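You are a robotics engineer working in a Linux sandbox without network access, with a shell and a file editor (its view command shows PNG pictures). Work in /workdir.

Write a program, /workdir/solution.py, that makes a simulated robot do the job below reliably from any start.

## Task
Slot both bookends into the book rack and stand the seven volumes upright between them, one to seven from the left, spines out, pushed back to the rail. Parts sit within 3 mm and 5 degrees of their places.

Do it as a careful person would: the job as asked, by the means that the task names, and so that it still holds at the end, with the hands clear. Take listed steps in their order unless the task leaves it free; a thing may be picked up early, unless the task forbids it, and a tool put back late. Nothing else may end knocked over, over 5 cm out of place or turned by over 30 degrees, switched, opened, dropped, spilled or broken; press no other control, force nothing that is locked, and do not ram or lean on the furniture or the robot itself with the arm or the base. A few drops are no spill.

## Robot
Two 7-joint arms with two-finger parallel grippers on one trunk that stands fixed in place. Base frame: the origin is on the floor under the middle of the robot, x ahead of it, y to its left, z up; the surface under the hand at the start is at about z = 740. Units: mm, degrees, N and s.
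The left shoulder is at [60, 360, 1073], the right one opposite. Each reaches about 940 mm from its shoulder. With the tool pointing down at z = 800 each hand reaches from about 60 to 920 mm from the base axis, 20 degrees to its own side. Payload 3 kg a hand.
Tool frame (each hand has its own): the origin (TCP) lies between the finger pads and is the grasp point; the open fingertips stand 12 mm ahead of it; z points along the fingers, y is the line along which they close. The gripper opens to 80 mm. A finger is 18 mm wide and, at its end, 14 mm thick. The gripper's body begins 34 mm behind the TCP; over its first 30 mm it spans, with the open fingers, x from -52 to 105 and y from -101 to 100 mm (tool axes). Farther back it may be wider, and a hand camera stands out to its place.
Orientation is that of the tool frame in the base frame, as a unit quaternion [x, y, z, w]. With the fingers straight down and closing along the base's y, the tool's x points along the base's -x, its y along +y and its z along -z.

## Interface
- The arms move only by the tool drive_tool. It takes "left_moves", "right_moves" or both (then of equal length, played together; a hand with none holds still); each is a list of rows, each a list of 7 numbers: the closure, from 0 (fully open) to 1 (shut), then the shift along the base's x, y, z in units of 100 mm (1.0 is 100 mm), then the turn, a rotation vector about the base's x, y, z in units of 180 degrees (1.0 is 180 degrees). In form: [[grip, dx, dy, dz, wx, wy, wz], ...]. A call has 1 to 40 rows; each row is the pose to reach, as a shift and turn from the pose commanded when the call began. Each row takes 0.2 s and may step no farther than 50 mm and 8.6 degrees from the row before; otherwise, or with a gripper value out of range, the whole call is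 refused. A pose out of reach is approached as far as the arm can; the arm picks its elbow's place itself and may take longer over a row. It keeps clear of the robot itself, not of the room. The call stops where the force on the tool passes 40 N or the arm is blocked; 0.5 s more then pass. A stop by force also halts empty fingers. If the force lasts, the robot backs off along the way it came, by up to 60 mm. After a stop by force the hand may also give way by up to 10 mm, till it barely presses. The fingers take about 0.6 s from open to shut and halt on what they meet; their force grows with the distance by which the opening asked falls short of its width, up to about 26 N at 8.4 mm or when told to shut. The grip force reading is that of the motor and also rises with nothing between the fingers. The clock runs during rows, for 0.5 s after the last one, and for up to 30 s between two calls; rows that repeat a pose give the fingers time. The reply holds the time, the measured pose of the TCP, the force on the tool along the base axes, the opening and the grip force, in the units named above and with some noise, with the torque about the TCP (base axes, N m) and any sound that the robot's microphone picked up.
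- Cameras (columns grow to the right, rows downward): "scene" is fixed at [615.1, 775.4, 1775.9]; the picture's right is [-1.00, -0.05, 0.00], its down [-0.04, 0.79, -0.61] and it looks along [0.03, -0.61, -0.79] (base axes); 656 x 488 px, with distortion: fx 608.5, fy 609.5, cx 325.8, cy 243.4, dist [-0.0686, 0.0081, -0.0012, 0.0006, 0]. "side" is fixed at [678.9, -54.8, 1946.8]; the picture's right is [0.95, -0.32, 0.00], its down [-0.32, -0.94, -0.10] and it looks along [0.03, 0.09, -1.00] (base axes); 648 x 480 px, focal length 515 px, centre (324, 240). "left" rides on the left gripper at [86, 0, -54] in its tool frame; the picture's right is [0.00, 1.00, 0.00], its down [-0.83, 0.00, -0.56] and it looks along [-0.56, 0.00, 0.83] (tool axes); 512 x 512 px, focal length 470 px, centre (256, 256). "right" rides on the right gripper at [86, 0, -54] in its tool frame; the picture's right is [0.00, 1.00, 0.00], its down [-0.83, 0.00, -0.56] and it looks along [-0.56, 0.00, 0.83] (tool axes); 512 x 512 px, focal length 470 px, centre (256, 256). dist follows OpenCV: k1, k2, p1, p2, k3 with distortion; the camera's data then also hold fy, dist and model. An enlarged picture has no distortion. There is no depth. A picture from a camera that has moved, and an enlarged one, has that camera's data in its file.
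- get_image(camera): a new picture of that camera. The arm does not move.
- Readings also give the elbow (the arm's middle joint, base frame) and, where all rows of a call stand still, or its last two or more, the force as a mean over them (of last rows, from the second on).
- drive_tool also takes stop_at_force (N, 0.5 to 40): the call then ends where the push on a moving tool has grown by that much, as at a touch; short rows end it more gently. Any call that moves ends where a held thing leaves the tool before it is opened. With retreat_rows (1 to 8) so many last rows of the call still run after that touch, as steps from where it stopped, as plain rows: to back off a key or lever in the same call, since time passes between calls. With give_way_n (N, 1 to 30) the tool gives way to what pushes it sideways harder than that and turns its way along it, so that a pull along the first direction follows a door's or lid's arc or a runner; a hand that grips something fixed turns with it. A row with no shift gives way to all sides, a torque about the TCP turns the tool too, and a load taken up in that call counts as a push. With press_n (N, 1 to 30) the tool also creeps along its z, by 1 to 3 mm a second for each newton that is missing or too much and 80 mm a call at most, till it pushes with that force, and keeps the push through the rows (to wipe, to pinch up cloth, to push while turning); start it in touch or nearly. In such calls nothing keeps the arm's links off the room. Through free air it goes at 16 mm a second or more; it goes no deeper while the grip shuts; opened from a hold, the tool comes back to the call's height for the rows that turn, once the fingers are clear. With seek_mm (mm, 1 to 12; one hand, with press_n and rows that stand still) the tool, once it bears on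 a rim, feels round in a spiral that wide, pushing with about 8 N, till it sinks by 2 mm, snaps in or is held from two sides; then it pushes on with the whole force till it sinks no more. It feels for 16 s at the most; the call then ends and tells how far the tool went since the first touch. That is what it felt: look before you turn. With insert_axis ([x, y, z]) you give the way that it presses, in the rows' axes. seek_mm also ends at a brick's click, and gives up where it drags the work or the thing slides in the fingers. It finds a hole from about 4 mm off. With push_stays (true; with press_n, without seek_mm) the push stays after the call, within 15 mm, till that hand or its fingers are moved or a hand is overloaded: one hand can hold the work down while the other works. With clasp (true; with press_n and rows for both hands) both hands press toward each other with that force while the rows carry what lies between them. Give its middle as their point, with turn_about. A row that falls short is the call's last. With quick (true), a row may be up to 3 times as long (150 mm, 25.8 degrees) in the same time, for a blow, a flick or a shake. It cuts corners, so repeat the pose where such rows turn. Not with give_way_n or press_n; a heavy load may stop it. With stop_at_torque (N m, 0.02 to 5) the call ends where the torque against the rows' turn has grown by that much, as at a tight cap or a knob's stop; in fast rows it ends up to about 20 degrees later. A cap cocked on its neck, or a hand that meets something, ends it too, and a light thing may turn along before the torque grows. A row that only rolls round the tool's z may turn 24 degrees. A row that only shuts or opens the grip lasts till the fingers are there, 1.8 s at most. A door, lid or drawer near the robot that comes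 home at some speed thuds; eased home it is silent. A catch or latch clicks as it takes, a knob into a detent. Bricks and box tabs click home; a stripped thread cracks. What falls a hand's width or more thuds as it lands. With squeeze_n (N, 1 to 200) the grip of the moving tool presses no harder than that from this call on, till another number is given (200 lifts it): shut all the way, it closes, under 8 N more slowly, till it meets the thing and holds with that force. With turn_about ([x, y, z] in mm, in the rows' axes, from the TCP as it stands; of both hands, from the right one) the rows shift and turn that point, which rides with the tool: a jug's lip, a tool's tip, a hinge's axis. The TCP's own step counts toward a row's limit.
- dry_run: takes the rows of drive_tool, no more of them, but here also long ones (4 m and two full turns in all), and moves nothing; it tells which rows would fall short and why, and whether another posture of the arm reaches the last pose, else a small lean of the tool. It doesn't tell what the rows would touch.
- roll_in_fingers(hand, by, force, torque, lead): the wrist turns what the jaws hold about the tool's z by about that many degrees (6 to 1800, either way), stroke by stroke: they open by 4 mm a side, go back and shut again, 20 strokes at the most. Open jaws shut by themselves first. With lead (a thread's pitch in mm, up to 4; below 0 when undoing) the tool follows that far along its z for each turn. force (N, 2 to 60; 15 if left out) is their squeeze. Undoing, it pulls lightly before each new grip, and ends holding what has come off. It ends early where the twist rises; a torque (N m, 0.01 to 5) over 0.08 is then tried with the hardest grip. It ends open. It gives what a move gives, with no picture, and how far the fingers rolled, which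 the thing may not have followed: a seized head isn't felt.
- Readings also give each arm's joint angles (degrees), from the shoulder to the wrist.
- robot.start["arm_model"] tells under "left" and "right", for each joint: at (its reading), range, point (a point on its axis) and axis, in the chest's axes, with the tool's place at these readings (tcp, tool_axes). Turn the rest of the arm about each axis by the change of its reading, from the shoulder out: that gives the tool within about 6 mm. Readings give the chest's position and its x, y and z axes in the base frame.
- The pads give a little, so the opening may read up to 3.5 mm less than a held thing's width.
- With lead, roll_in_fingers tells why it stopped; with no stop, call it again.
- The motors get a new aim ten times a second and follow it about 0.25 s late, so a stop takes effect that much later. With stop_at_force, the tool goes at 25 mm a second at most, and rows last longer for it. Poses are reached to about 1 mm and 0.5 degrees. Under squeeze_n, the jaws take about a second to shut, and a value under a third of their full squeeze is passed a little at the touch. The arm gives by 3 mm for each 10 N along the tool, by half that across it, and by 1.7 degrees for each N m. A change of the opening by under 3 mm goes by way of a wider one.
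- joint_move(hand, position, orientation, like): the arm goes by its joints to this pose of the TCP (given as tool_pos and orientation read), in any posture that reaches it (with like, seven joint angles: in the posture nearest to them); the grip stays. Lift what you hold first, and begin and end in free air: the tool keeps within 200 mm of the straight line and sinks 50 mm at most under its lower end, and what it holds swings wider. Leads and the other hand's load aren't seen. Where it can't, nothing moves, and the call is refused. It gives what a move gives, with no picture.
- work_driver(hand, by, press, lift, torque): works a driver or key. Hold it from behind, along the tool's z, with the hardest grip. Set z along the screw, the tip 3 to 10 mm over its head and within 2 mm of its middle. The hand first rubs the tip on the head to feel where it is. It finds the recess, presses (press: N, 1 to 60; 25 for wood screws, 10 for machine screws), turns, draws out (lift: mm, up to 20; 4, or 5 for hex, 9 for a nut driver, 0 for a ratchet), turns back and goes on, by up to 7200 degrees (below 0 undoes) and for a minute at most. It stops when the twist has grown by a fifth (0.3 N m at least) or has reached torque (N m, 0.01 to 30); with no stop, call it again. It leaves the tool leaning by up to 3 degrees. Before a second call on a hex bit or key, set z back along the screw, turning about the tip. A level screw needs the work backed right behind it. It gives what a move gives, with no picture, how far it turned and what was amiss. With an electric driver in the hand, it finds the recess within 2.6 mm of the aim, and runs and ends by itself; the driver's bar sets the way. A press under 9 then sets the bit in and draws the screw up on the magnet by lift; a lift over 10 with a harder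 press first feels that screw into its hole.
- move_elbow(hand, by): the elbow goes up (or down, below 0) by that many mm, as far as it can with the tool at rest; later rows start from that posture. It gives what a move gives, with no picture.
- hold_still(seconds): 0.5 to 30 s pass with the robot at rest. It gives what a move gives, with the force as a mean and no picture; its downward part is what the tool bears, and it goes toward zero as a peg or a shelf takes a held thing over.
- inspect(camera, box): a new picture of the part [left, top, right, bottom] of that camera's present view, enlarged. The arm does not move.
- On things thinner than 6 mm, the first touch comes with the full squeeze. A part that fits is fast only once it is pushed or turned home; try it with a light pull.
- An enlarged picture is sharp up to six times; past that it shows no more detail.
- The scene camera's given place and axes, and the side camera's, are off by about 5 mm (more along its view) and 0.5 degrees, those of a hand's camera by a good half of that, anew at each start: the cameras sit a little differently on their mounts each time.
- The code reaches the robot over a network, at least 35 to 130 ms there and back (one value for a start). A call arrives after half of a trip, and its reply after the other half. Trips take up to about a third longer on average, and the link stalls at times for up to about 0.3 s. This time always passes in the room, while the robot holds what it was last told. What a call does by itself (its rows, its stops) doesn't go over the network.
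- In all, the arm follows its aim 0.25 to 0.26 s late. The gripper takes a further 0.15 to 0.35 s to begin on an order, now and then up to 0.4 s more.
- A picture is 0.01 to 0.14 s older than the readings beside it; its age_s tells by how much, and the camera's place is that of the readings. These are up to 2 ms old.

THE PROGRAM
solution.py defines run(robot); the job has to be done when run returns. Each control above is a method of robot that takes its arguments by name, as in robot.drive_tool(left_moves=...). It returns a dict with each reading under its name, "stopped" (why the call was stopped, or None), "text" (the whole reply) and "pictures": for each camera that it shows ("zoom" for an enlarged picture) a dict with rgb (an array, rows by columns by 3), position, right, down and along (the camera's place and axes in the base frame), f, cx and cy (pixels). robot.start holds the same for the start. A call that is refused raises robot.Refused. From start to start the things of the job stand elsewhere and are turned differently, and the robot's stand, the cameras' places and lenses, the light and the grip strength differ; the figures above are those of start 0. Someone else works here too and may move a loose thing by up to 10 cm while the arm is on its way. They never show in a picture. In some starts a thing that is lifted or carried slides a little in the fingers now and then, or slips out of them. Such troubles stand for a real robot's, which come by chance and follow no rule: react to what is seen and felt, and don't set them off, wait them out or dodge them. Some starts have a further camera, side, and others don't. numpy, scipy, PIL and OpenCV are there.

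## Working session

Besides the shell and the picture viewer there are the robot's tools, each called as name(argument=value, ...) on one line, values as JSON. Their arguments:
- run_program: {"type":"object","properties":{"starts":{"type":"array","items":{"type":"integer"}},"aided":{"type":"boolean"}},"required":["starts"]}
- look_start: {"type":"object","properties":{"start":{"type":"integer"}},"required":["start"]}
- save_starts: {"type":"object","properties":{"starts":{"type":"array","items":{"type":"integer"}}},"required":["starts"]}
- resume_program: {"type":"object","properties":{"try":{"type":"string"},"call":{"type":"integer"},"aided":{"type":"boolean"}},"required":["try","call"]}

Start 0 reads:
clock: 0.0
left_tool_pos: [344.6, 668.6, 1026.4]
left_orientation: [0.0, 1.0, 0.0, 0.0]
left_ft_force: [-0.3, -1.0, 0.4]
left_torque: [0.01, 0.01, 0.0]
left_gripper_width: 79.9
left_grip_force: 0.0
left_joint angles: [-47.7, -18.9, 0.4, 145.9, 0.2, 53.0, -47.4]
left_elbow: [43.3, 341.0, 1402.1]
right_tool_pos: [558.2, -229.7, 1086.6]
right_orientation: [0.0, 1.0, 0.0, 0.0]
right_ft_force: [-0.5, 0.7, -0.4]
right_torque: [-0.03, 0.01, 0.0]
right_gripper_width: 80.0
right_grip_force: 0.1
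right_joint angles: [9.2, -6.2, 5.2, 123.5, 0.6, 62.7, 14.1]
right_elbow: [106.3, -344.8, 1393.6]
chest position: [0.0, 0.2, 1072.9]
chest axes: [[1.0, 0.0, 0.0], [0.0, 1.0, 0.0], [0.0, 0.0, 1.0]]
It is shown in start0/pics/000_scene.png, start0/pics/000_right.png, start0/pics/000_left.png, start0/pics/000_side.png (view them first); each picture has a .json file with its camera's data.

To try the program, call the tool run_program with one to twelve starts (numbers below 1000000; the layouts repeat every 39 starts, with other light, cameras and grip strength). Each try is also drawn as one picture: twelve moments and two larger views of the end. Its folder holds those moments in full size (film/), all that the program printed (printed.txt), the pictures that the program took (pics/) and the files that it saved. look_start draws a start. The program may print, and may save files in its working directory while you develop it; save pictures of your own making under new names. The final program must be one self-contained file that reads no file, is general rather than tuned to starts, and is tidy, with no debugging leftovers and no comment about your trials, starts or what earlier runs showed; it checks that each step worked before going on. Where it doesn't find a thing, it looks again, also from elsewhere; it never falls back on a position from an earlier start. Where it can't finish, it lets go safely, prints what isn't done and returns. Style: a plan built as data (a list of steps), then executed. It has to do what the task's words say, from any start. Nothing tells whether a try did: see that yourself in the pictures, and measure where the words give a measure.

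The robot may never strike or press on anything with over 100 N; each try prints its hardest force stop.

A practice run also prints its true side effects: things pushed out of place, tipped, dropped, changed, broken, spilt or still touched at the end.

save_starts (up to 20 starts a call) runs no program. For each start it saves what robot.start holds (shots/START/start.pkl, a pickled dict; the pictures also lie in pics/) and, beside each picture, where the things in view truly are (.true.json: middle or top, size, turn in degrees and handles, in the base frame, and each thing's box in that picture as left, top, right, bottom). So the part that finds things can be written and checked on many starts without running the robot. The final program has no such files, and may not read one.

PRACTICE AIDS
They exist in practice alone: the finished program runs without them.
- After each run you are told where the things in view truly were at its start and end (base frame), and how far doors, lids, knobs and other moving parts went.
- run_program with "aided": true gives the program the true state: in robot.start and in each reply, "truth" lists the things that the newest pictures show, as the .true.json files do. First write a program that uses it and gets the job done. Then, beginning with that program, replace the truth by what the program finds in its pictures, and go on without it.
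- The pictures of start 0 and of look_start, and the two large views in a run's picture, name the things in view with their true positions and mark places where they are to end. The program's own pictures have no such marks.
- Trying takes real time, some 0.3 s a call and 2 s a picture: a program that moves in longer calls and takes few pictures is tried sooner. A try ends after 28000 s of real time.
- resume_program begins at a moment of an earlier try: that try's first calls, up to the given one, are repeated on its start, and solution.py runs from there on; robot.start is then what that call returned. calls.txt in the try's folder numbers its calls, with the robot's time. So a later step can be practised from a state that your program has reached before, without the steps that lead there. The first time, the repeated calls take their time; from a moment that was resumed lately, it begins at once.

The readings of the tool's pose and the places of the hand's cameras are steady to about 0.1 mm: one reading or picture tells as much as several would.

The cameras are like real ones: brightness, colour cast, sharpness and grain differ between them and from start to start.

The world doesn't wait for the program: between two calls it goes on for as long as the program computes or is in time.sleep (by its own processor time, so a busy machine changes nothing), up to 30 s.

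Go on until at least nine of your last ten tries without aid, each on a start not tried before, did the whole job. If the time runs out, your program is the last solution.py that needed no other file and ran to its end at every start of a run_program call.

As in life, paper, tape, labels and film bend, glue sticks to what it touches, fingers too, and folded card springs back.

```bash
cd /workdir; ls -laR . | head -50; cat start0/pics/*.json; nproc; python3 -c "import numpy, scipy, cv2; print(numpy.__version__, scipy.__version__, cv2.__version__)"
```

```text
.:
total 16
drwxr-xr-x  4 agent agent 4096 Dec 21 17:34 .
drwxr-xr-x 22 root  root  4096 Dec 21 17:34 ..
drwxr-xr-x  2 agent agent 4096 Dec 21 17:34 pics
drwxr-xr-x  3 agent agent 4096 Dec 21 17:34 start0

./pics:
total 8
drwxr-xr-x 2 agent agent 4096 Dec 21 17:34 .
drwxr-xr-x 4 agent agent 4096 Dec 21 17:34 ..

./start0:
total 12
drwxr-xr-x 3 agent agent 4096 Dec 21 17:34 .
drwxr-xr-x 4 agent agent 4096 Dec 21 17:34 ..
drwxr-xr-x 2 agent agent 4096 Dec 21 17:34 pics

./start0/pics:
total 1528
drwxr-xr-x 2 agent agent   4096 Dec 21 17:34 .
drwxr-xr-x 3 agent agent   4096 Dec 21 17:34 ..
-rw-r--r-- 1 agent agent    194 Jan  1  1970 000_left.json
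-rw-r--r-- 1 agent agent 270331 Jan  1  1970 000_left.png
-rw-r--r-- 1 agent agent    196 Jan  1  1970 000_right.json
-rw-r--r-- 1 agent agent 361973 Jan  1  1970 000_right.png
-rw-r--r-- 1 agent agent    274 Jan  1  1970 000_scene.json
-rw-r--r-- 1 agent agent 429380 Jan  1  1970 000_scene.png
-rw-r--r-- 1 agent agent    195 Jan  1  1970 000_side.json
-rw-r--r-- 1 agent agent 472535 Jan  1  1970 000_side.png
{"position": [258.6, 668.7, 1079.8], "right": [-0.0005, 1.0, -0.0008], "down": [0.8277, 0.0009, 0.5611], "along": [0.5611, -0.0004, -0.8277], "f": 469.8, "cx": 256.0, "cy": 256.0, "age_s": 0.04}{"position": [471.9, -229.9, 1140.4], "right": [-0.0006, 1.0, -0.0008], "down": [0.8278, 0.0009, 0.5611], "along": [0.5611, -0.0003, -0.8278], "f": 469.8, "cx": 256.0, "cy": 256.0, "age_s": 0.045}{"position": [615.1, 775.4, 1775.9], "right": [-0.9987, -0.0512, 0.0], "down": [-0.0406, 0.7914, -0.61], "along": [0.0312, -0.6092, -0.7924], "f": 608.5, "cx": 325.8, "cy": 243.4, "fy": 609.5, "dist": [-0.0686, 0.0081, -0.0012, 0.0006, 0], "model": "radial", "age_s": 0.028}{"position": [678.9, -54.8, 1946.8], "right": [0.946, -0.3241, 0.0], "down": [-0.3225, -0.9415, -0.0982], "along": [0.0318, 0.0929, -0.9952], "f": 515.2, "cx": 324.0, "cy": 240.0, "age_s": 0.031}2
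2.3.5 1.16.1 4.12.0
```

View /workdir/start0/pics/000_scene.png

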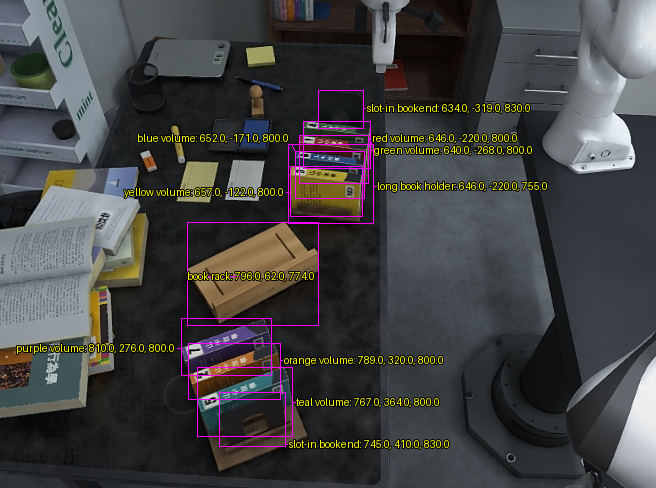

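View /workdir/start0/pics/000_side.png

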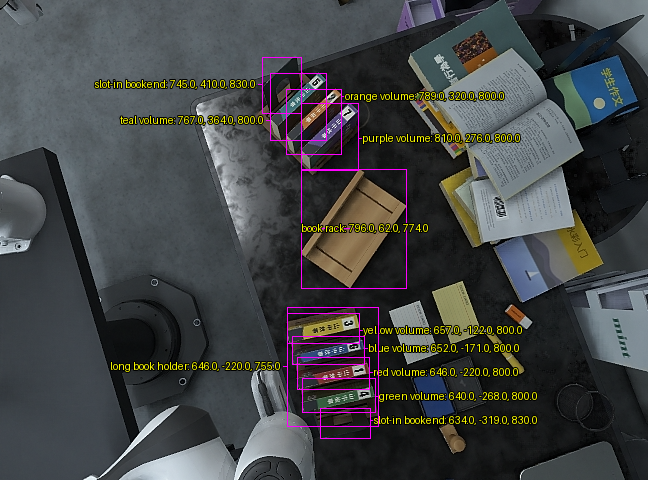

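View /workdir/start0/pics/000_left.png

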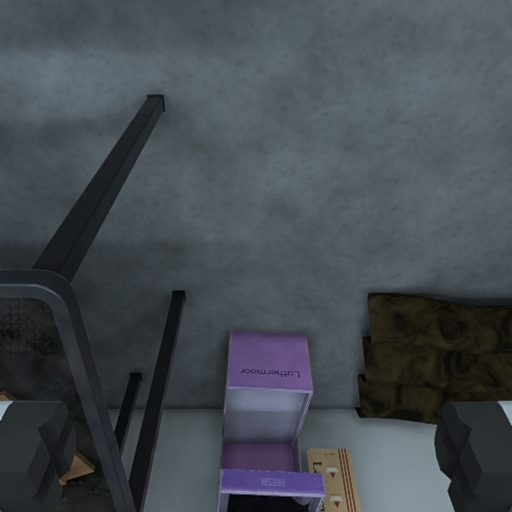

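View /workdir/start0/pics/000_right.png

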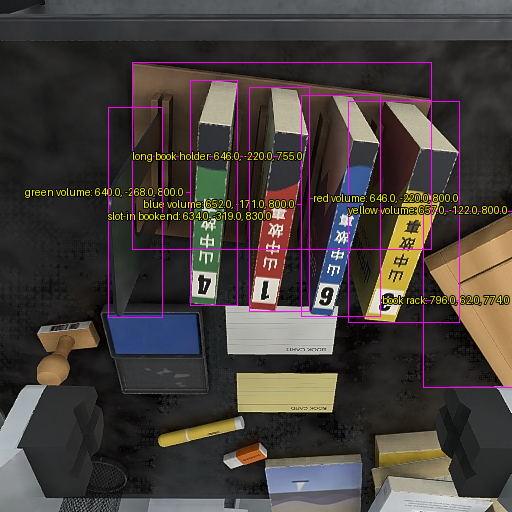

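save_starts(starts=[0,1,2,3,4,5,6,7,8,9,10,11,12,13,14,15,16,17,18,19])

```text
shots/0: start.pkl, pics/000_scene.true.json, pics/000_right.true.json, pics/000_left.true.json, pics/000_side.true.json
shots/1: start.pkl, pics/000_scene.true.json, pics/000_right.true.json, pics/000_left.true.json, pics/000_side.true.json
shots/2: start.pkl, pics/000_scene.true.json, pics/000_right.true.json, pics/000_left.true.json, pics/000_side.true.json
shots/3: start.pkl, pics/000_scene.true.json, pics/000_right.true.json, pics/000_left.true.json, pics/000_side.true.json
shots/4: start.pkl, pics/000_scene.true.json, pics/000_right.true.json, pics/000_left.true.json, pics/000_side.true.json
shots/5: start.pkl, pics/000_scene.true.json, pics/000_right.true.json, pics/000_left.true.json, pics/000_side.true.json
shots/6: start.pkl, pics/000_scene.true.json, pics/000_right.true.json, pics/000_left.true.json, pics/000_side.true.json
shots/7: start.pkl, pics/000_scene.true.json, pics/000_right.true.json, pics/000_left.true.json, pics/000_side.true.json
shots/8: start.pkl, pics/000_scene.true.json, pics/000_right.true.json, pics/000_left.true.json, pics/000_side.true.json
shots/9: start.pkl, pics/000_scene.true.json, pics/000_right.true.json, pics/000_left.true.json, pics/000_side.true.json
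shots/10: start.pkl, pics/000_scene.true.json, pics/000_right.true.json, pics/000_left.true.json, pics/000_side.true.json
shots/11: start.pkl, pics/000_scene.true.json, pics/000_right.true.json, pics/000_left.true.json, pics/000_side.true.json
shots/12: start.pkl, pics/000_scene.true.json, pics/000_right.true.json, pics/000_left.true.json, pics/000_side.true.json
shots/13: start.pkl, pics/000_scene.true.json, pics/000_right.true.json, pics/000_left.true.json, pics/000_side.true.json
shots/14: start.pkl, pics/000_scene.true.json, pics/000_right.true.json, pics/000_left.true.json, pics/000_side.true.json
shots/15: start.pkl, pics/000_scene.true.json, pics/000_right.true.json, pics/000_left.true.json, pics/000_side.true.json
shots/16: start.pkl, pics/000_scene.true.json, pics/000_right.true.json, pics/000_left.true.json, pics/000_side.true.json
shots/17: start.pkl, pics/000_scene.true.json, pics/000_right.true.json, pics/000_left.true.json, pics/000_side.true.json
shots/18: start.pkl, pics/000_scene.true.json, pics/000_right.true.json, pics/000_left.true.json, pics/000_side.true.json
shots/19: start.pkl, pics/000_scene.true.json, pics/000_right.true.json, pics/000_left.true.json, pics/000_side.true.json
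```

look_start(start=1)

```text
clock: 0.0
left_tool_pos: [498.5, 209.9, 1085.7]
left_orientation: [0.0, 1.0, 0.0, 0.0]
left_ft_force: [0.1, -0.1, -0.1]
left_torque: [0.02, -0.01, 0.0]
left_gripper_width: 79.9
left_grip_force: 0.0
left_joint angles: [9.9, -15.3, 8.5, 133.0, 2.5, 62.1, 16.9]
left_elbow: [54.7, 348.3, 1398.5]
right_tool_pos: [616.2, -205.1, 1051.0]
right_orientation: [0.0, 1.0, 0.0, 0.0]
right_ft_force: [-0.2, -0.5, -0.6]
right_torque: [-0.01, 0.0, 0.0]
right_gripper_width: 80.1
right_grip_force: 0.2
right_joint angles: [10.7, 6.1, 5.0, 113.9, -0.6, 60.0, 16.0]
right_elbow: [170.3, -331.9, 1380.3]
chest position: [0.1, -0.0, 1073.0]
chest axes: [[1.0, 0.0, 0.0], [0.0, 1.0, 0.0], [0.0, 0.0, 1.0]]
pictures: runs/002_start1/pics/000_scene.png, runs/002_start1/pics/000_right.png, runs/002_start1/pics/000_left.png, runs/002_start1/pics/000_side.png
```

```bash
cd /workdir; for c in scene side right left; do echo == $c; python3 -c "
import json
d=json.load(open('shots/0/pics/000_$c.true.json'))
print(type(d))
for x in (d if isinstance(d,list) else d.items()): print(x)
"; done; python3 -c "
import pickle
d=pickle.load(open('shots/0/start.pkl','rb'))
for k,v in d.items():
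    if k=='pictures':
        for c,p in v.items(): print(c,{a:(b if a!='rgb' else b.shape) for a,b in p.items()})
    else: print(k,':',v)
"
```

```text
== scene
<class 'dict'>
('time_s', 0.0)
('things', [{'name': 'book rack', 'centre': [796.0, 62.0, 774.0], 'size': [230.0, 136.0, 68.0], 'yaw': 36.0, 'tilt': 0, 'foot_top_z': [740.0, 808.0], 'box': [187, 222, 318, 325]}, {'name': 'slot-in bookend', 'centre': [745.0, 410.0, 830.0], 'size': [2.0, 100.0, 165.0], 'yaw': -64.0, 'tilt': 1, 'foot_top_z': [748.0, 913.0], 'box': [219, 392, 285, 446]}, {'name': 'teal volume', 'centre': [767.0, 364.0, 800.0], 'size': [24.0, 105.0, 150.0], 'yaw': -64.0, 'tilt': 90, 'foot_top_z': [748.0, 853.0], 'box': [197, 367, 292, 436]}, {'name': 'orange volume', 'centre': [789.0, 320.0, 800.0], 'size': [19.0, 105.0, 150.0], 'yaw': -64.0, 'tilt': 90, 'foot_top_z': [748.0, 853.0], 'box': [188, 343, 280, 399]}, {'name': 'purple volume', 'centre': [810.0, 276.0, 800.0], 'size': [27.0, 105.0, 150.0], 'yaw': -64.0, 'tilt': 90, 'foot_top_z': [748.0, 853.0], 'box': [181, 318, 271, 375]}, {'name': 'yellow volume', 'centre': [657.0, -122.0, 800.0], 'size': [26.0, 105.0, 150.0], 'yaw': -97.0, 'tilt': 90, 'foot_top_z': [748.0, 853.0], 'box': [290, 166, 362, 216]}, {'name': 'blue volume', 'centre': [652.0, -171.0, 800.0], 'size': [18.0, 105.0, 150.0], 'yaw': -97.0, 'tilt': 90, 'foot_top_z': [748.0, 853.0], 'box': [295, 151, 364, 198]}, {'name': 'red volume', 'centre': [646.0, -220.0, 800.0], 'size': [22.0, 105.0, 150.0], 'yaw': -97.0, 'tilt': 90, 'foot_top_z': [748.0, 853.0], 'box': [299, 135, 368, 183]}, {'name': 'green volume', 'centre': [640.0, -268.0, 800.0], 'size': [21.0, 105.0, 150.0], 'yaw': -97.0, 'tilt': 90, 'foot_top_z': [748.0, 853.0], 'box': [303, 121, 370, 168]}, {'name': 'slot-in bookend', 'centre':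 [634.0, -319.0, 830.0], 'size': [2.0, 100.0, 165.0], 'yaw': -97.0, 'tilt': 1, 'foot_top_z': [748.0, 913.0], 'box': [318, 90, 363, 128]}, {'name': 'long book holder', 'centre': [646.0, -220.0, 755.0], 'size': [249.0, 160.0, 30.0], 'yaw': -97.0, 'tilt': 0, 'foot_top_z': [740.0, 770.0], 'box': [288, 144, 373, 223]}])
== side
<class 'dict'>
('time_s', 0.0)
('things', [{'name': 'book rack', 'centre': [796.0, 62.0, 774.0], 'size': [230.0, 136.0, 68.0], 'yaw': 36.0, 'tilt': 0, 'foot_top_z': [740.0, 808.0], 'box': [301, 169, 406, 288]}, {'name': 'slot-in bookend', 'centre': [745.0, 410.0, 830.0], 'size': [2.0, 100.0, 165.0], 'yaw': -64.0, 'tilt': 1, 'foot_top_z': [748.0, 913.0], 'box': [262, 57, 301, 113]}, {'name': 'teal volume', 'centre': [767.0, 364.0, 800.0], 'size': [24.0, 105.0, 150.0], 'yaw': -64.0, 'tilt': 90, 'foot_top_z': [748.0, 853.0], 'box': [270, 73, 326, 140]}, {'name': 'orange volume', 'centre': [789.0, 320.0, 800.0], 'size': [19.0, 105.0, 150.0], 'yaw': -64.0, 'tilt': 90, 'foot_top_z': [748.0, 853.0], 'box': [286, 89, 341, 154]}, {'name': 'purple volume', 'centre': [810.0, 276.0, 800.0], 'size': [27.0, 105.0, 150.0], 'yaw': -64.0, 'tilt': 90, 'foot_top_z': [748.0, 853.0], 'box': [301, 103, 358, 170]}, {'name': 'yellow volume', 'centre': [657.0, -122.0, 800.0], 'size': [26.0, 105.0, 150.0], 'yaw': -97.0, 'tilt': 90, 'foot_top_z': [748.0, 853.0], 'box': [287, 313, 359, 343]}, {'name': 'blue volume', 'centre': [652.0, -171.0, 800.0], 'size': [18.0, 105.0, 150.0], 'yaw': -97.0, 'tilt': 90, 'foot_top_z': [748.0, 853.0], 'box': [292, 336, 364, 364]}, {'name': 'red volume', 'centre': [646.0, -220.0, 800.0], 'size': [22.0, 105.0, 150.0], 'yaw': -97.0, 'tilt': 90, 'foot_top_z': [748.0, 853.0], 'box': [297, 357, 369, 389]}, {'name': 'green volume', 'centre': [640.0, -268.0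, 800.0], 'size': [21.0, 105.0, 150.0], 'yaw': -97.0, 'tilt': 90, 'foot_top_z': [748.0, 853.0], 'box': [302, 378, 375, 412]}, {'name': 'slot-in bookend', 'centre': [634.0, -319.0, 830.0], 'size': [2.0, 100.0, 165.0], 'yaw': -97.0, 'tilt': 1, 'foot_top_z': [748.0, 913.0], 'box': [320, 408, 370, 438]}, {'name': 'long book holder', 'centre': [646.0, -220.0, 755.0], 'size': [249.0, 160.0, 30.0], 'yaw': -97.0, 'tilt': 0, 'foot_top_z': [740.0, 770.0], 'box': [287, 307, 378, 426]}])
== right
<class 'dict'>
('time_s', 0.0)
('things', [{'name': 'book rack', 'centre': [796.0, 62.0, 774.0], 'size': [230.0, 136.0, 68.0], 'yaw': 36.0, 'tilt': 0, 'foot_top_z': [740.0, 808.0], 'box': [423, 211, 512, 387]}, {'name': 'slot-in bookend', 'centre': [745.0, 410.0, 830.0], 'size': [2.0, 100.0, 165.0], 'yaw': -64.0, 'tilt': 1, 'foot_top_z': [748.0, 913.0]}, {'name': 'teal volume', 'centre': [767.0, 364.0, 800.0], 'size': [24.0, 105.0, 150.0], 'yaw': -64.0, 'tilt': 90, 'foot_top_z': [748.0, 853.0]}, {'name': 'orange volume', 'centre': [789.0, 320.0, 800.0], 'size': [19.0, 105.0, 150.0], 'yaw': -64.0, 'tilt': 90, 'foot_top_z': [748.0, 853.0]}, {'name': 'purple volume', 'centre': [810.0, 276.0, 800.0], 'size': [27.0, 105.0, 150.0], 'yaw': -64.0, 'tilt': 90, 'foot_top_z': [748.0, 853.0]}, {'name': 'yellow volume', 'centre': [657.0, -122.0, 800.0], 'size': [26.0, 105.0, 150.0], 'yaw': -97.0, 'tilt': 90, 'foot_top_z': [748.0, 853.0], 'box': [348, 101, 459, 322]}, {'name': 'blue volume', 'centre': [652.0, -171.0, 800.0], 'size': [18.0, 105.0, 150.0], 'yaw': -97.0, 'tilt': 90, 'foot_top_z': [748.0, 853.0], 'box': [301, 95, 380, 316]}, {'name': 'red volume', 'centre': [646.0, -220.0, 800.0], 'size': [22.0, 105.0, 150.0], 'yaw': -97.0, 'tilt': 90, 'foot_top_z': [748.0, 853.0], 'box': [249, 87, 309, 311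]}, {'name': 'green volume', 'centre': [640.0, -268.0, 800.0], 'size': [21.0, 105.0, 150.0], 'yaw': -97.0, 'tilt': 90, 'foot_top_z': [748.0, 853.0], 'box': [190, 80, 237, 305]}, {'name': 'slot-in bookend', 'centre': [634.0, -319.0, 830.0], 'size': [2.0, 100.0, 165.0], 'yaw': -97.0, 'tilt': 1, 'foot_top_z': [748.0, 913.0], 'box': [108, 107, 162, 317]}, {'name': 'long book holder', 'centre': [646.0, -220.0, 755.0], 'size': [249.0, 160.0, 30.0], 'yaw': -97.0, 'tilt': 0, 'foot_top_z': [740.0, 770.0], 'box': [132, 62, 431, 249]}])
== left
<class 'dict'>
('time_s', 0.0)
('things', [{'name': 'book rack', 'centre': [796.0, 62.0, 774.0], 'size': [230.0, 136.0, 68.0], 'yaw': 36.0, 'tilt': 0, 'foot_top_z': [740.0, 808.0]}, {'name': 'slot-in bookend', 'centre': [745.0, 410.0, 830.0], 'size': [2.0, 100.0, 165.0], 'yaw': -64.0, 'tilt': 1, 'foot_top_z': [748.0, 913.0]}, {'name': 'teal volume', 'centre': [767.0, 364.0, 800.0], 'size': [24.0, 105.0, 150.0], 'yaw': -64.0, 'tilt': 90, 'foot_top_z': [748.0, 853.0]}, {'name': 'orange volume', 'centre': [789.0, 320.0, 800.0], 'size': [19.0, 105.0, 150.0], 'yaw': -64.0, 'tilt': 90, 'foot_top_z': [748.0, 853.0]}, {'name': 'purple volume', 'centre': [810.0, 276.0, 800.0], 'size': [27.0, 105.0, 150.0], 'yaw': -64.0, 'tilt': 90, 'foot_top_z': [748.0, 853.0]}, {'name': 'yellow volume', 'centre': [657.0, -122.0, 800.0], 'size': [26.0, 105.0, 150.0], 'yaw': -97.0, 'tilt': 90, 'foot_top_z': [748.0, 853.0]}, {'name': 'blue volume', 'centre': [652.0, -171.0, 800.0], 'size': [18.0, 105.0, 150.0], 'yaw': -97.0, 'tilt': 90, 'foot_top_z': [748.0, 853.0]}, {'name': 'red volume', 'centre': [646.0, -220.0, 800.0], 'size': [22.0, 105.0, 150.0], 'yaw': -97.0, 'tilt': 90, 'foot_top_z': [748.0, 853.0]}, {'name': 'green volume', 'centre': [640.0, -268.0, 800.0], 'size':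 [21.0, 105.0, 150.0], 'yaw': -97.0, 'tilt': 90, 'foot_top_z': [748.0, 853.0]}, {'name': 'slot-in bookend', 'centre': [634.0, -319.0, 830.0], 'size': [2.0, 100.0, 165.0], 'yaw': -97.0, 'tilt': 1, 'foot_top_z': [748.0, 913.0]}, {'name': 'long book holder', 'centre': [646.0, -220.0, 755.0], 'size': [249.0, 160.0, 30.0], 'yaw': -97.0, 'tilt': 0, 'foot_top_z': [740.0, 770.0]}])
stopped : None
text : clock: 0.0
left_tool_pos: [344.6, 668.6, 1026.4]
left_orientation: [0.0, 1.0, 0.0, 0.0]
left_ft_force: [-0.3, -1.0, 0.4]
left_torque: [0.01, 0.01, 0.0]
left_gripper_width: 79.9
left_grip_force: 0.0
left_joint angles: [-47.7, -18.9, 0.4, 145.9, 0.2, 53.0, -47.4]
left_elbow: [43.3, 341.0, 1402.1]
right_tool_pos: [558.2, -229.7, 1086.6]
right_orientation: [0.0, 1.0, 0.0, 0.0]
right_ft_force: [-0.5, 0.7, -0.4]
right_torque: [-0.03, 0.01, 0.0]
right_gripper_width: 80.0
right_grip_force: 0.1
right_joint angles: [9.2, -6.2, 5.2, 123.5, 0.6, 62.7, 14.1]
right_elbow: [106.3, -344.8, 1393.6]
chest position: [0.0, 0.2, 1072.9]
chest axes: [[1.0, 0.0, 0.0], [0.0, 1.0, 0.0], [0.0, 0.0, 1.0]]
clock : 0.0
left_tool_pos : [344.6, 668.6, 1026.4]
left_orientation : [0.0, 1.0, 0.0, 0.0]
left_ft_force : [-0.3, -1.0, 0.4]
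left_torque : [0.01, 0.01, 0.0]
left_gripper_width : 79.9
left_grip_force : 0.0
left_joint angles : [-47.7, -18.9, 0.4, 145.9, 0.2, 53.0, -47.4]
left_elbow : [43.3, 341.0, 1402.1]
right_tool_pos : [558.2, -229.7, 1086.6]
right_orientation : [0.0, 1.0, 0.0, 0.0]
right_ft_force : [-0.5, 0.7, -0.4]
right_torque : [-0.03, 0.01, 0.0]
right_gripper_width : 80.0
right_grip_force : 0.1
right_joint angles : [9.2, -6.2, 5.2, 123.5, 0.6, 62.7, 14.1]
right_elbow : [106.3, -344.8, 1393.6]
chest position : [0.0, 0.2, 1072.9]
chest axes : [[1.0, 0.0, 0.0], [0.0, 1.0, 0.0], [0.0, 0.0, 1.0]]
scene {'position': array([ 615.1,  775.4, 1775.9]), 'right': array([-0.9987, -0.0512,  0.    ]), 'down': array([-0.0406,  0.7914, -0.61  ]), 'along': array([ 0.0312, -0.6092, -0.7924]), 'f': 608.5, 'cx': 325.8, 'cy': 243.4, 'fy': 609.5, 'dist': array([-0.0686,  0.0081, -0.0012,  0.0006,  0.    ]), 'model': 'radial', 'age_s': 0.028, 'rgb': (488, 656, 3)}
right {'position': array([ 471.9, -229.9, 1140.4]), 'right': array([-6.e-04,  1.e+00, -8.e-04]), 'down': array([0.8278, 0.0009, 0.5611]), 'along': array([ 5.611e-01, -3.000e-04, -8.278e-01]), 'f': 469.8, 'cx': 256.0, 'cy': 256.0, 'age_s': 0.045, 'rgb': (512, 512, 3)}
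left {'position': array([ 258.6,  668.7, 1079.8]), 'right': array([-5.e-04,  1.e+00, -8.e-04]), 'down': array([0.8277, 0.0009, 0.5611]), 'along': array([ 5.611e-01, -4.000e-04, -8.277e-01]), 'f': 469.8, 'cx': 256.0, 'cy': 256.0, 'age_s': 0.04, 'rgb': (512, 512, 3)}
side {'position': array([ 678.9,  -54.8, 1946.8]), 'right': array([ 0.946 , -0.3241,  0.    ]), 'down': array([-0.3225, -0.9415, -0.0982]), 'along': array([ 0.0318,  0.0929, -0.9952]), 'f': 515.2, 'cx': 324.0, 'cy': 240.0, 'age_s': 0.031, 'rgb': (480, 648, 3)}
arm_model : {'left': {'at': [-47.72, -18.93, 0.4, 145.94, 0.16, 52.99, -47.44], 'range': [[-164.0, 164.0], [-99.0, 99.0], [-164.0, 164.0], [6.0, 174.0], [-164.0, 164.0], [-33.0, 179.0], [-209.0, 119.0]], 'point': [[60.0, 360.0, 0.0], [60.0, 360.0, 0.0], [-8.9, 284.2, 298.9], [44.0, 341.5, 325.7], [285.1, 603.8, 160.4], [285.1, 603.8, 160.4], [344.6, 668.6, 53.4]], 'axis': [[0.0, 0.0, -1.0], [-0.7399, 0.6727, 0.0], [0.2182, 0.24, -0.9459], [-0.7354, 0.6776, 0.0023], [-0.5401, -0.5882, 0.602], [-0.7366, 0.6764, 0.0001], [0.0, -0.0001, 1.0]], 'slides': [False, False, False, False, False, False, False], 'tcp': [344.6, 668.6, -46.6], 'tool_axes': [[-1.0, 0.0001, 0.0], [0.0001, 1.0, 0.0001], [0.0, 0.0001, -1.0]]}, 'right': {'at': [9.24, -6.24, 5.24, 123.48, 0.64, 62.73, 14.15], 'range': [[-164.0, 164.0], [-99.0, 99.0], [-164.0, 164.0], [6.0, 174.0], [-164.0, 164.0], [-33.0, 179.0], [-209.0, 119.0]], 'point': [[60.0, -360.0, 0.0], [60.0, -360.0, 0.0], [26.1, -365.5, 314.1], [105.5, -345.0, 323.1], [472.9, -251.4, 220.5], [472.9, -251.4, 220.5], [558.2, -229.8, 113.5]], 'axis': [[0.0, 0.0, 1.0], [-0.1605, 0.987, 0.0], [-0.1073, -0.0174, 0.9941], [-0.2495, 0.9683, -0.0099], [0.8619, 0.2174, -0.4581], [-0.2445, 0.9696, 0.0001], [0.0001, 0.0001, -1.0]], 'slides': [False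, False, False, False, False, False, False], 'tcp': [558.2, -229.8, 13.5], 'tool_axes': [[-1.0, -0.0001, -0.0001], [-0.0001, 1.0, 0.0001], [0.0001, 0.0001, -1.0]]}}
```

save_starts(starts=[20,21,22,23,24,25,26,27,28,29,30,31,32,33,34,35,36,37,38])

```text
shots/20: start.pkl, pics/000_scene.true.json, pics/000_right.true.json, pics/000_left.true.json, pics/000_side.true.json
shots/21: start.pkl, pics/000_scene.true.json, pics/000_right.true.json, pics/000_left.true.json, pics/000_side.true.json
shots/22: start.pkl, pics/000_scene.true.json, pics/000_right.true.json, pics/000_left.true.json, pics/000_side.true.json
shots/23: start.pkl, pics/000_scene.true.json, pics/000_right.true.json, pics/000_left.true.json, pics/000_side.true.json
shots/24: start.pkl, pics/000_scene.true.json, pics/000_right.true.json, pics/000_left.true.json, pics/000_side.true.json
shots/25: start.pkl, pics/000_scene.true.json, pics/000_right.true.json, pics/000_left.true.json, pics/000_side.true.json
shots/26: start.pkl, pics/000_scene.true.json, pics/000_right.true.json, pics/000_left.true.json, pics/000_side.true.json
shots/27: start.pkl, pics/000_scene.true.json, pics/000_right.true.json, pics/000_left.true.json, pics/000_side.true.json
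shots/28: start.pkl, pics/000_scene.true.json, pics/000_right.true.json, pics/000_left.true.json, pics/000_side.true.json
shots/29: start.pkl, pics/000_scene.true.json, pics/000_right.true.json, pics/000_left.true.json, pics/000_side.true.json
shots/30: start.pkl, pics/000_scene.true.json, pics/000_right.true.json, pics/000_left.true.json, pics/000_side.true.json
shots/31: start.pkl, pics/000_scene.true.json, pics/000_right.true.json, pics/000_left.true.json, pics/000_side.true.json
shots/32: start.pkl, pics/000_scene.true.json, pics/000_right.true.json, pics/000_left.true.json, pics/000_side.true.json
shots/33: start.pkl, pics/000_scene.true.json, pics/000_right.true.json, pics/000_left.true.json, pics/000_side.true.json
shots/34: start.pkl, pics/000_scene.true.json, pics/000_right.true.json, pics/000_left.true.json, pics/000_side.true.json
shots/35: start.pkl, pics/000_scene.true.json, pics/000_right.true.json, pics/000_left.true.json, pics/000_side.true.json
shots/36: start.pkl, pics/000_scene.true.json, pics/000_right.true.json, pics/000_left.true.json, pics/000_side.true.json
shots/37: start.pkl, pics/000_scene.true.json, pics/000_right.true.json, pics/000_left.true.json, pics/000_side.true.json
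shots/38: start.pkl, pics/000_scene.true.json, pics/000_right.true.json, pics/000_left.true.json, pics/000_side.true.json
```

```bash
cd /workdir; cat > summ.py <<'E'
import json,pickle,os,glob
for s in range(39):
    th={}
    allt=[]
    for c in ['scene','side','left','right']:
        f=f'shots/{s}/pics/000_{c}.true.json'
        if os.path.exists(f):
            for t in json.load(open(f))['things']:
                k=(t['name'],tuple(t['centre']))
                if k not in th: th[k]=t
    d=pickle.load(open(f'shots/{s}/start.pkl','rb'))
    print('==',s,list(d['pictures']),d['left_tool_pos'],d['right_tool_pos'],d['chest position'], d['pictures']['scene']['position'])
    for k,t in th.items():
        print('   ',t['name'][:16].ljust(16),t['centre'],t['size'],t['yaw'],t['tilt'],t['foot_top_z'], {a:b for a,b in t.items() if a not in('name','centre','size','yaw','tilt','foot_top_z','box')} or '')
E
python3 summ.py > summ.txt; head -80 summ.txt; grep == summ.txt; grep "book rack" summ.txt
```

```text
== 0 ['scene', 'right', 'left', 'side'] [344.6, 668.6, 1026.4] [558.2, -229.7, 1086.6] [0.0, 0.2, 1072.9] [ 615.1  775.4 1775.9]
    book rack        [796.0, 62.0, 774.0] [230.0, 136.0, 68.0] 36.0 0 [740.0, 808.0] 
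    slot-in bookend  [745.0, 410.0, 830.0] [2.0, 100.0, 165.0] -64.0 1 [748.0, 913.0] 
    teal volume      [767.0, 364.0, 800.0] [24.0, 105.0, 150.0] -64.0 90 [748.0, 853.0] 
    orange volume    [789.0, 320.0, 800.0] [19.0, 105.0, 150.0] -64.0 90 [748.0, 853.0] 
    purple volume    [810.0, 276.0, 800.0] [27.0, 105.0, 150.0] -64.0 90 [748.0, 853.0] 
    yellow volume    [657.0, -122.0, 800.0] [26.0, 105.0, 150.0] -97.0 90 [748.0, 853.0] 
    blue volume      [652.0, -171.0, 800.0] [18.0, 105.0, 150.0] -97.0 90 [748.0, 853.0] 
    red volume       [646.0, -220.0, 800.0] [22.0, 105.0, 150.0] -97.0 90 [748.0, 853.0] 
    green volume     [640.0, -268.0, 800.0] [21.0, 105.0, 150.0] -97.0 90 [748.0, 853.0] 
    slot-in bookend  [634.0, -319.0, 830.0] [2.0, 100.0, 165.0] -97.0 1 [748.0, 913.0] 
    long book holder [646.0, -220.0, 755.0] [249.0, 160.0, 30.0] -97.0 0 [740.0, 770.0] 
== 1 ['scene', 'right', 'left', 'side'] [498.5, 209.9, 1085.7] [616.2, -205.1, 1051.0] [0.1, -0.0, 1073.0] [ 646.8  704.5 1423.3]
    book rack        [805.0, 46.0, 774.0] [230.0, 136.0, 68.0] 123.0 0 [740.0, 808.0] 
    slot-in bookend  [703.0, 384.0, 830.0] [2.0, 100.0, 165.0] -85.0 1 [748.0, 913.0] 
    teal volume      [707.0, 333.0, 800.0] [24.0, 105.0, 150.0] -85.0 90 [748.0, 853.0] 
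    orange volume    [712.0, 284.0, 800.0] [19.0, 105.0, 150.0] -85.0 90 [748.0, 853.0] 
    purple volume    [716.0, 236.0, 800.0] [27.0, 105.0, 150.0] -85.0 90 [748.0, 853.0] 
    yellow volume    [650.0, -155.0, 800.0] [26.0, 105.0, 150.0] -101.0 90 [748.0, 853.0] 
    blue volume      [640.0, -203.0, 800.0] [18.0, 105.0, 150.0] -101.0 90 [748.0, 853.0] 
    red volume       [631.0, -251.0, 800.0] [22.0, 105.0, 150.0] -101.0 90 [748.0, 853.0] 
    green volume     [621.0, -299.0, 800.0] [21.0, 105.0, 150.0] -101.0 90 [748.0, 853.0] 
    slot-in bookend  [611.0, -349.0, 830.0] [2.0, 100.0, 165.0] -101.0 1 [748.0, 913.0] 
    long book holder [631.0, -251.0, 755.0] [249.0, 160.0, 30.0] -101.0 0 [740.0, 770.0] 
== 0 ['scene', 'right', 'left', 'side'] [344.6, 668.6, 1026.4] [558.2, -229.7, 1086.6] [0.0, 0.2, 1072.9] [ 615.1  775.4 1775.9]
== 1 ['scene', 'right', 'left', 'side'] [498.5, 209.9, 1085.7] [616.2, -205.1, 1051.0] [0.1, -0.0, 1073.0] [ 646.8  704.5 1423.3]
    book rack        [796.0, 62.0, 774.0] [230.0, 136.0, 68.0] 36.0 0 [740.0, 808.0] 
    book rack        [805.0, 46.0, 774.0] [230.0, 136.0, 68.0] 123.0 0 [740.0, 808.0] Traceback (most recent call last):
  File "/workdir/summ.py", line 14, in <module>
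    print('   ',t['name'][:16].ljust(16),t['centre'],t['size'],t['yaw'],t['tilt'],t['foot_top_z'], {a:b for a,b in t.items() if a not in('name','centre','size','yaw','tilt','foot_top_z','box')} or '')
                                                     ~^^^^^^^^
KeyError: 'size'
```

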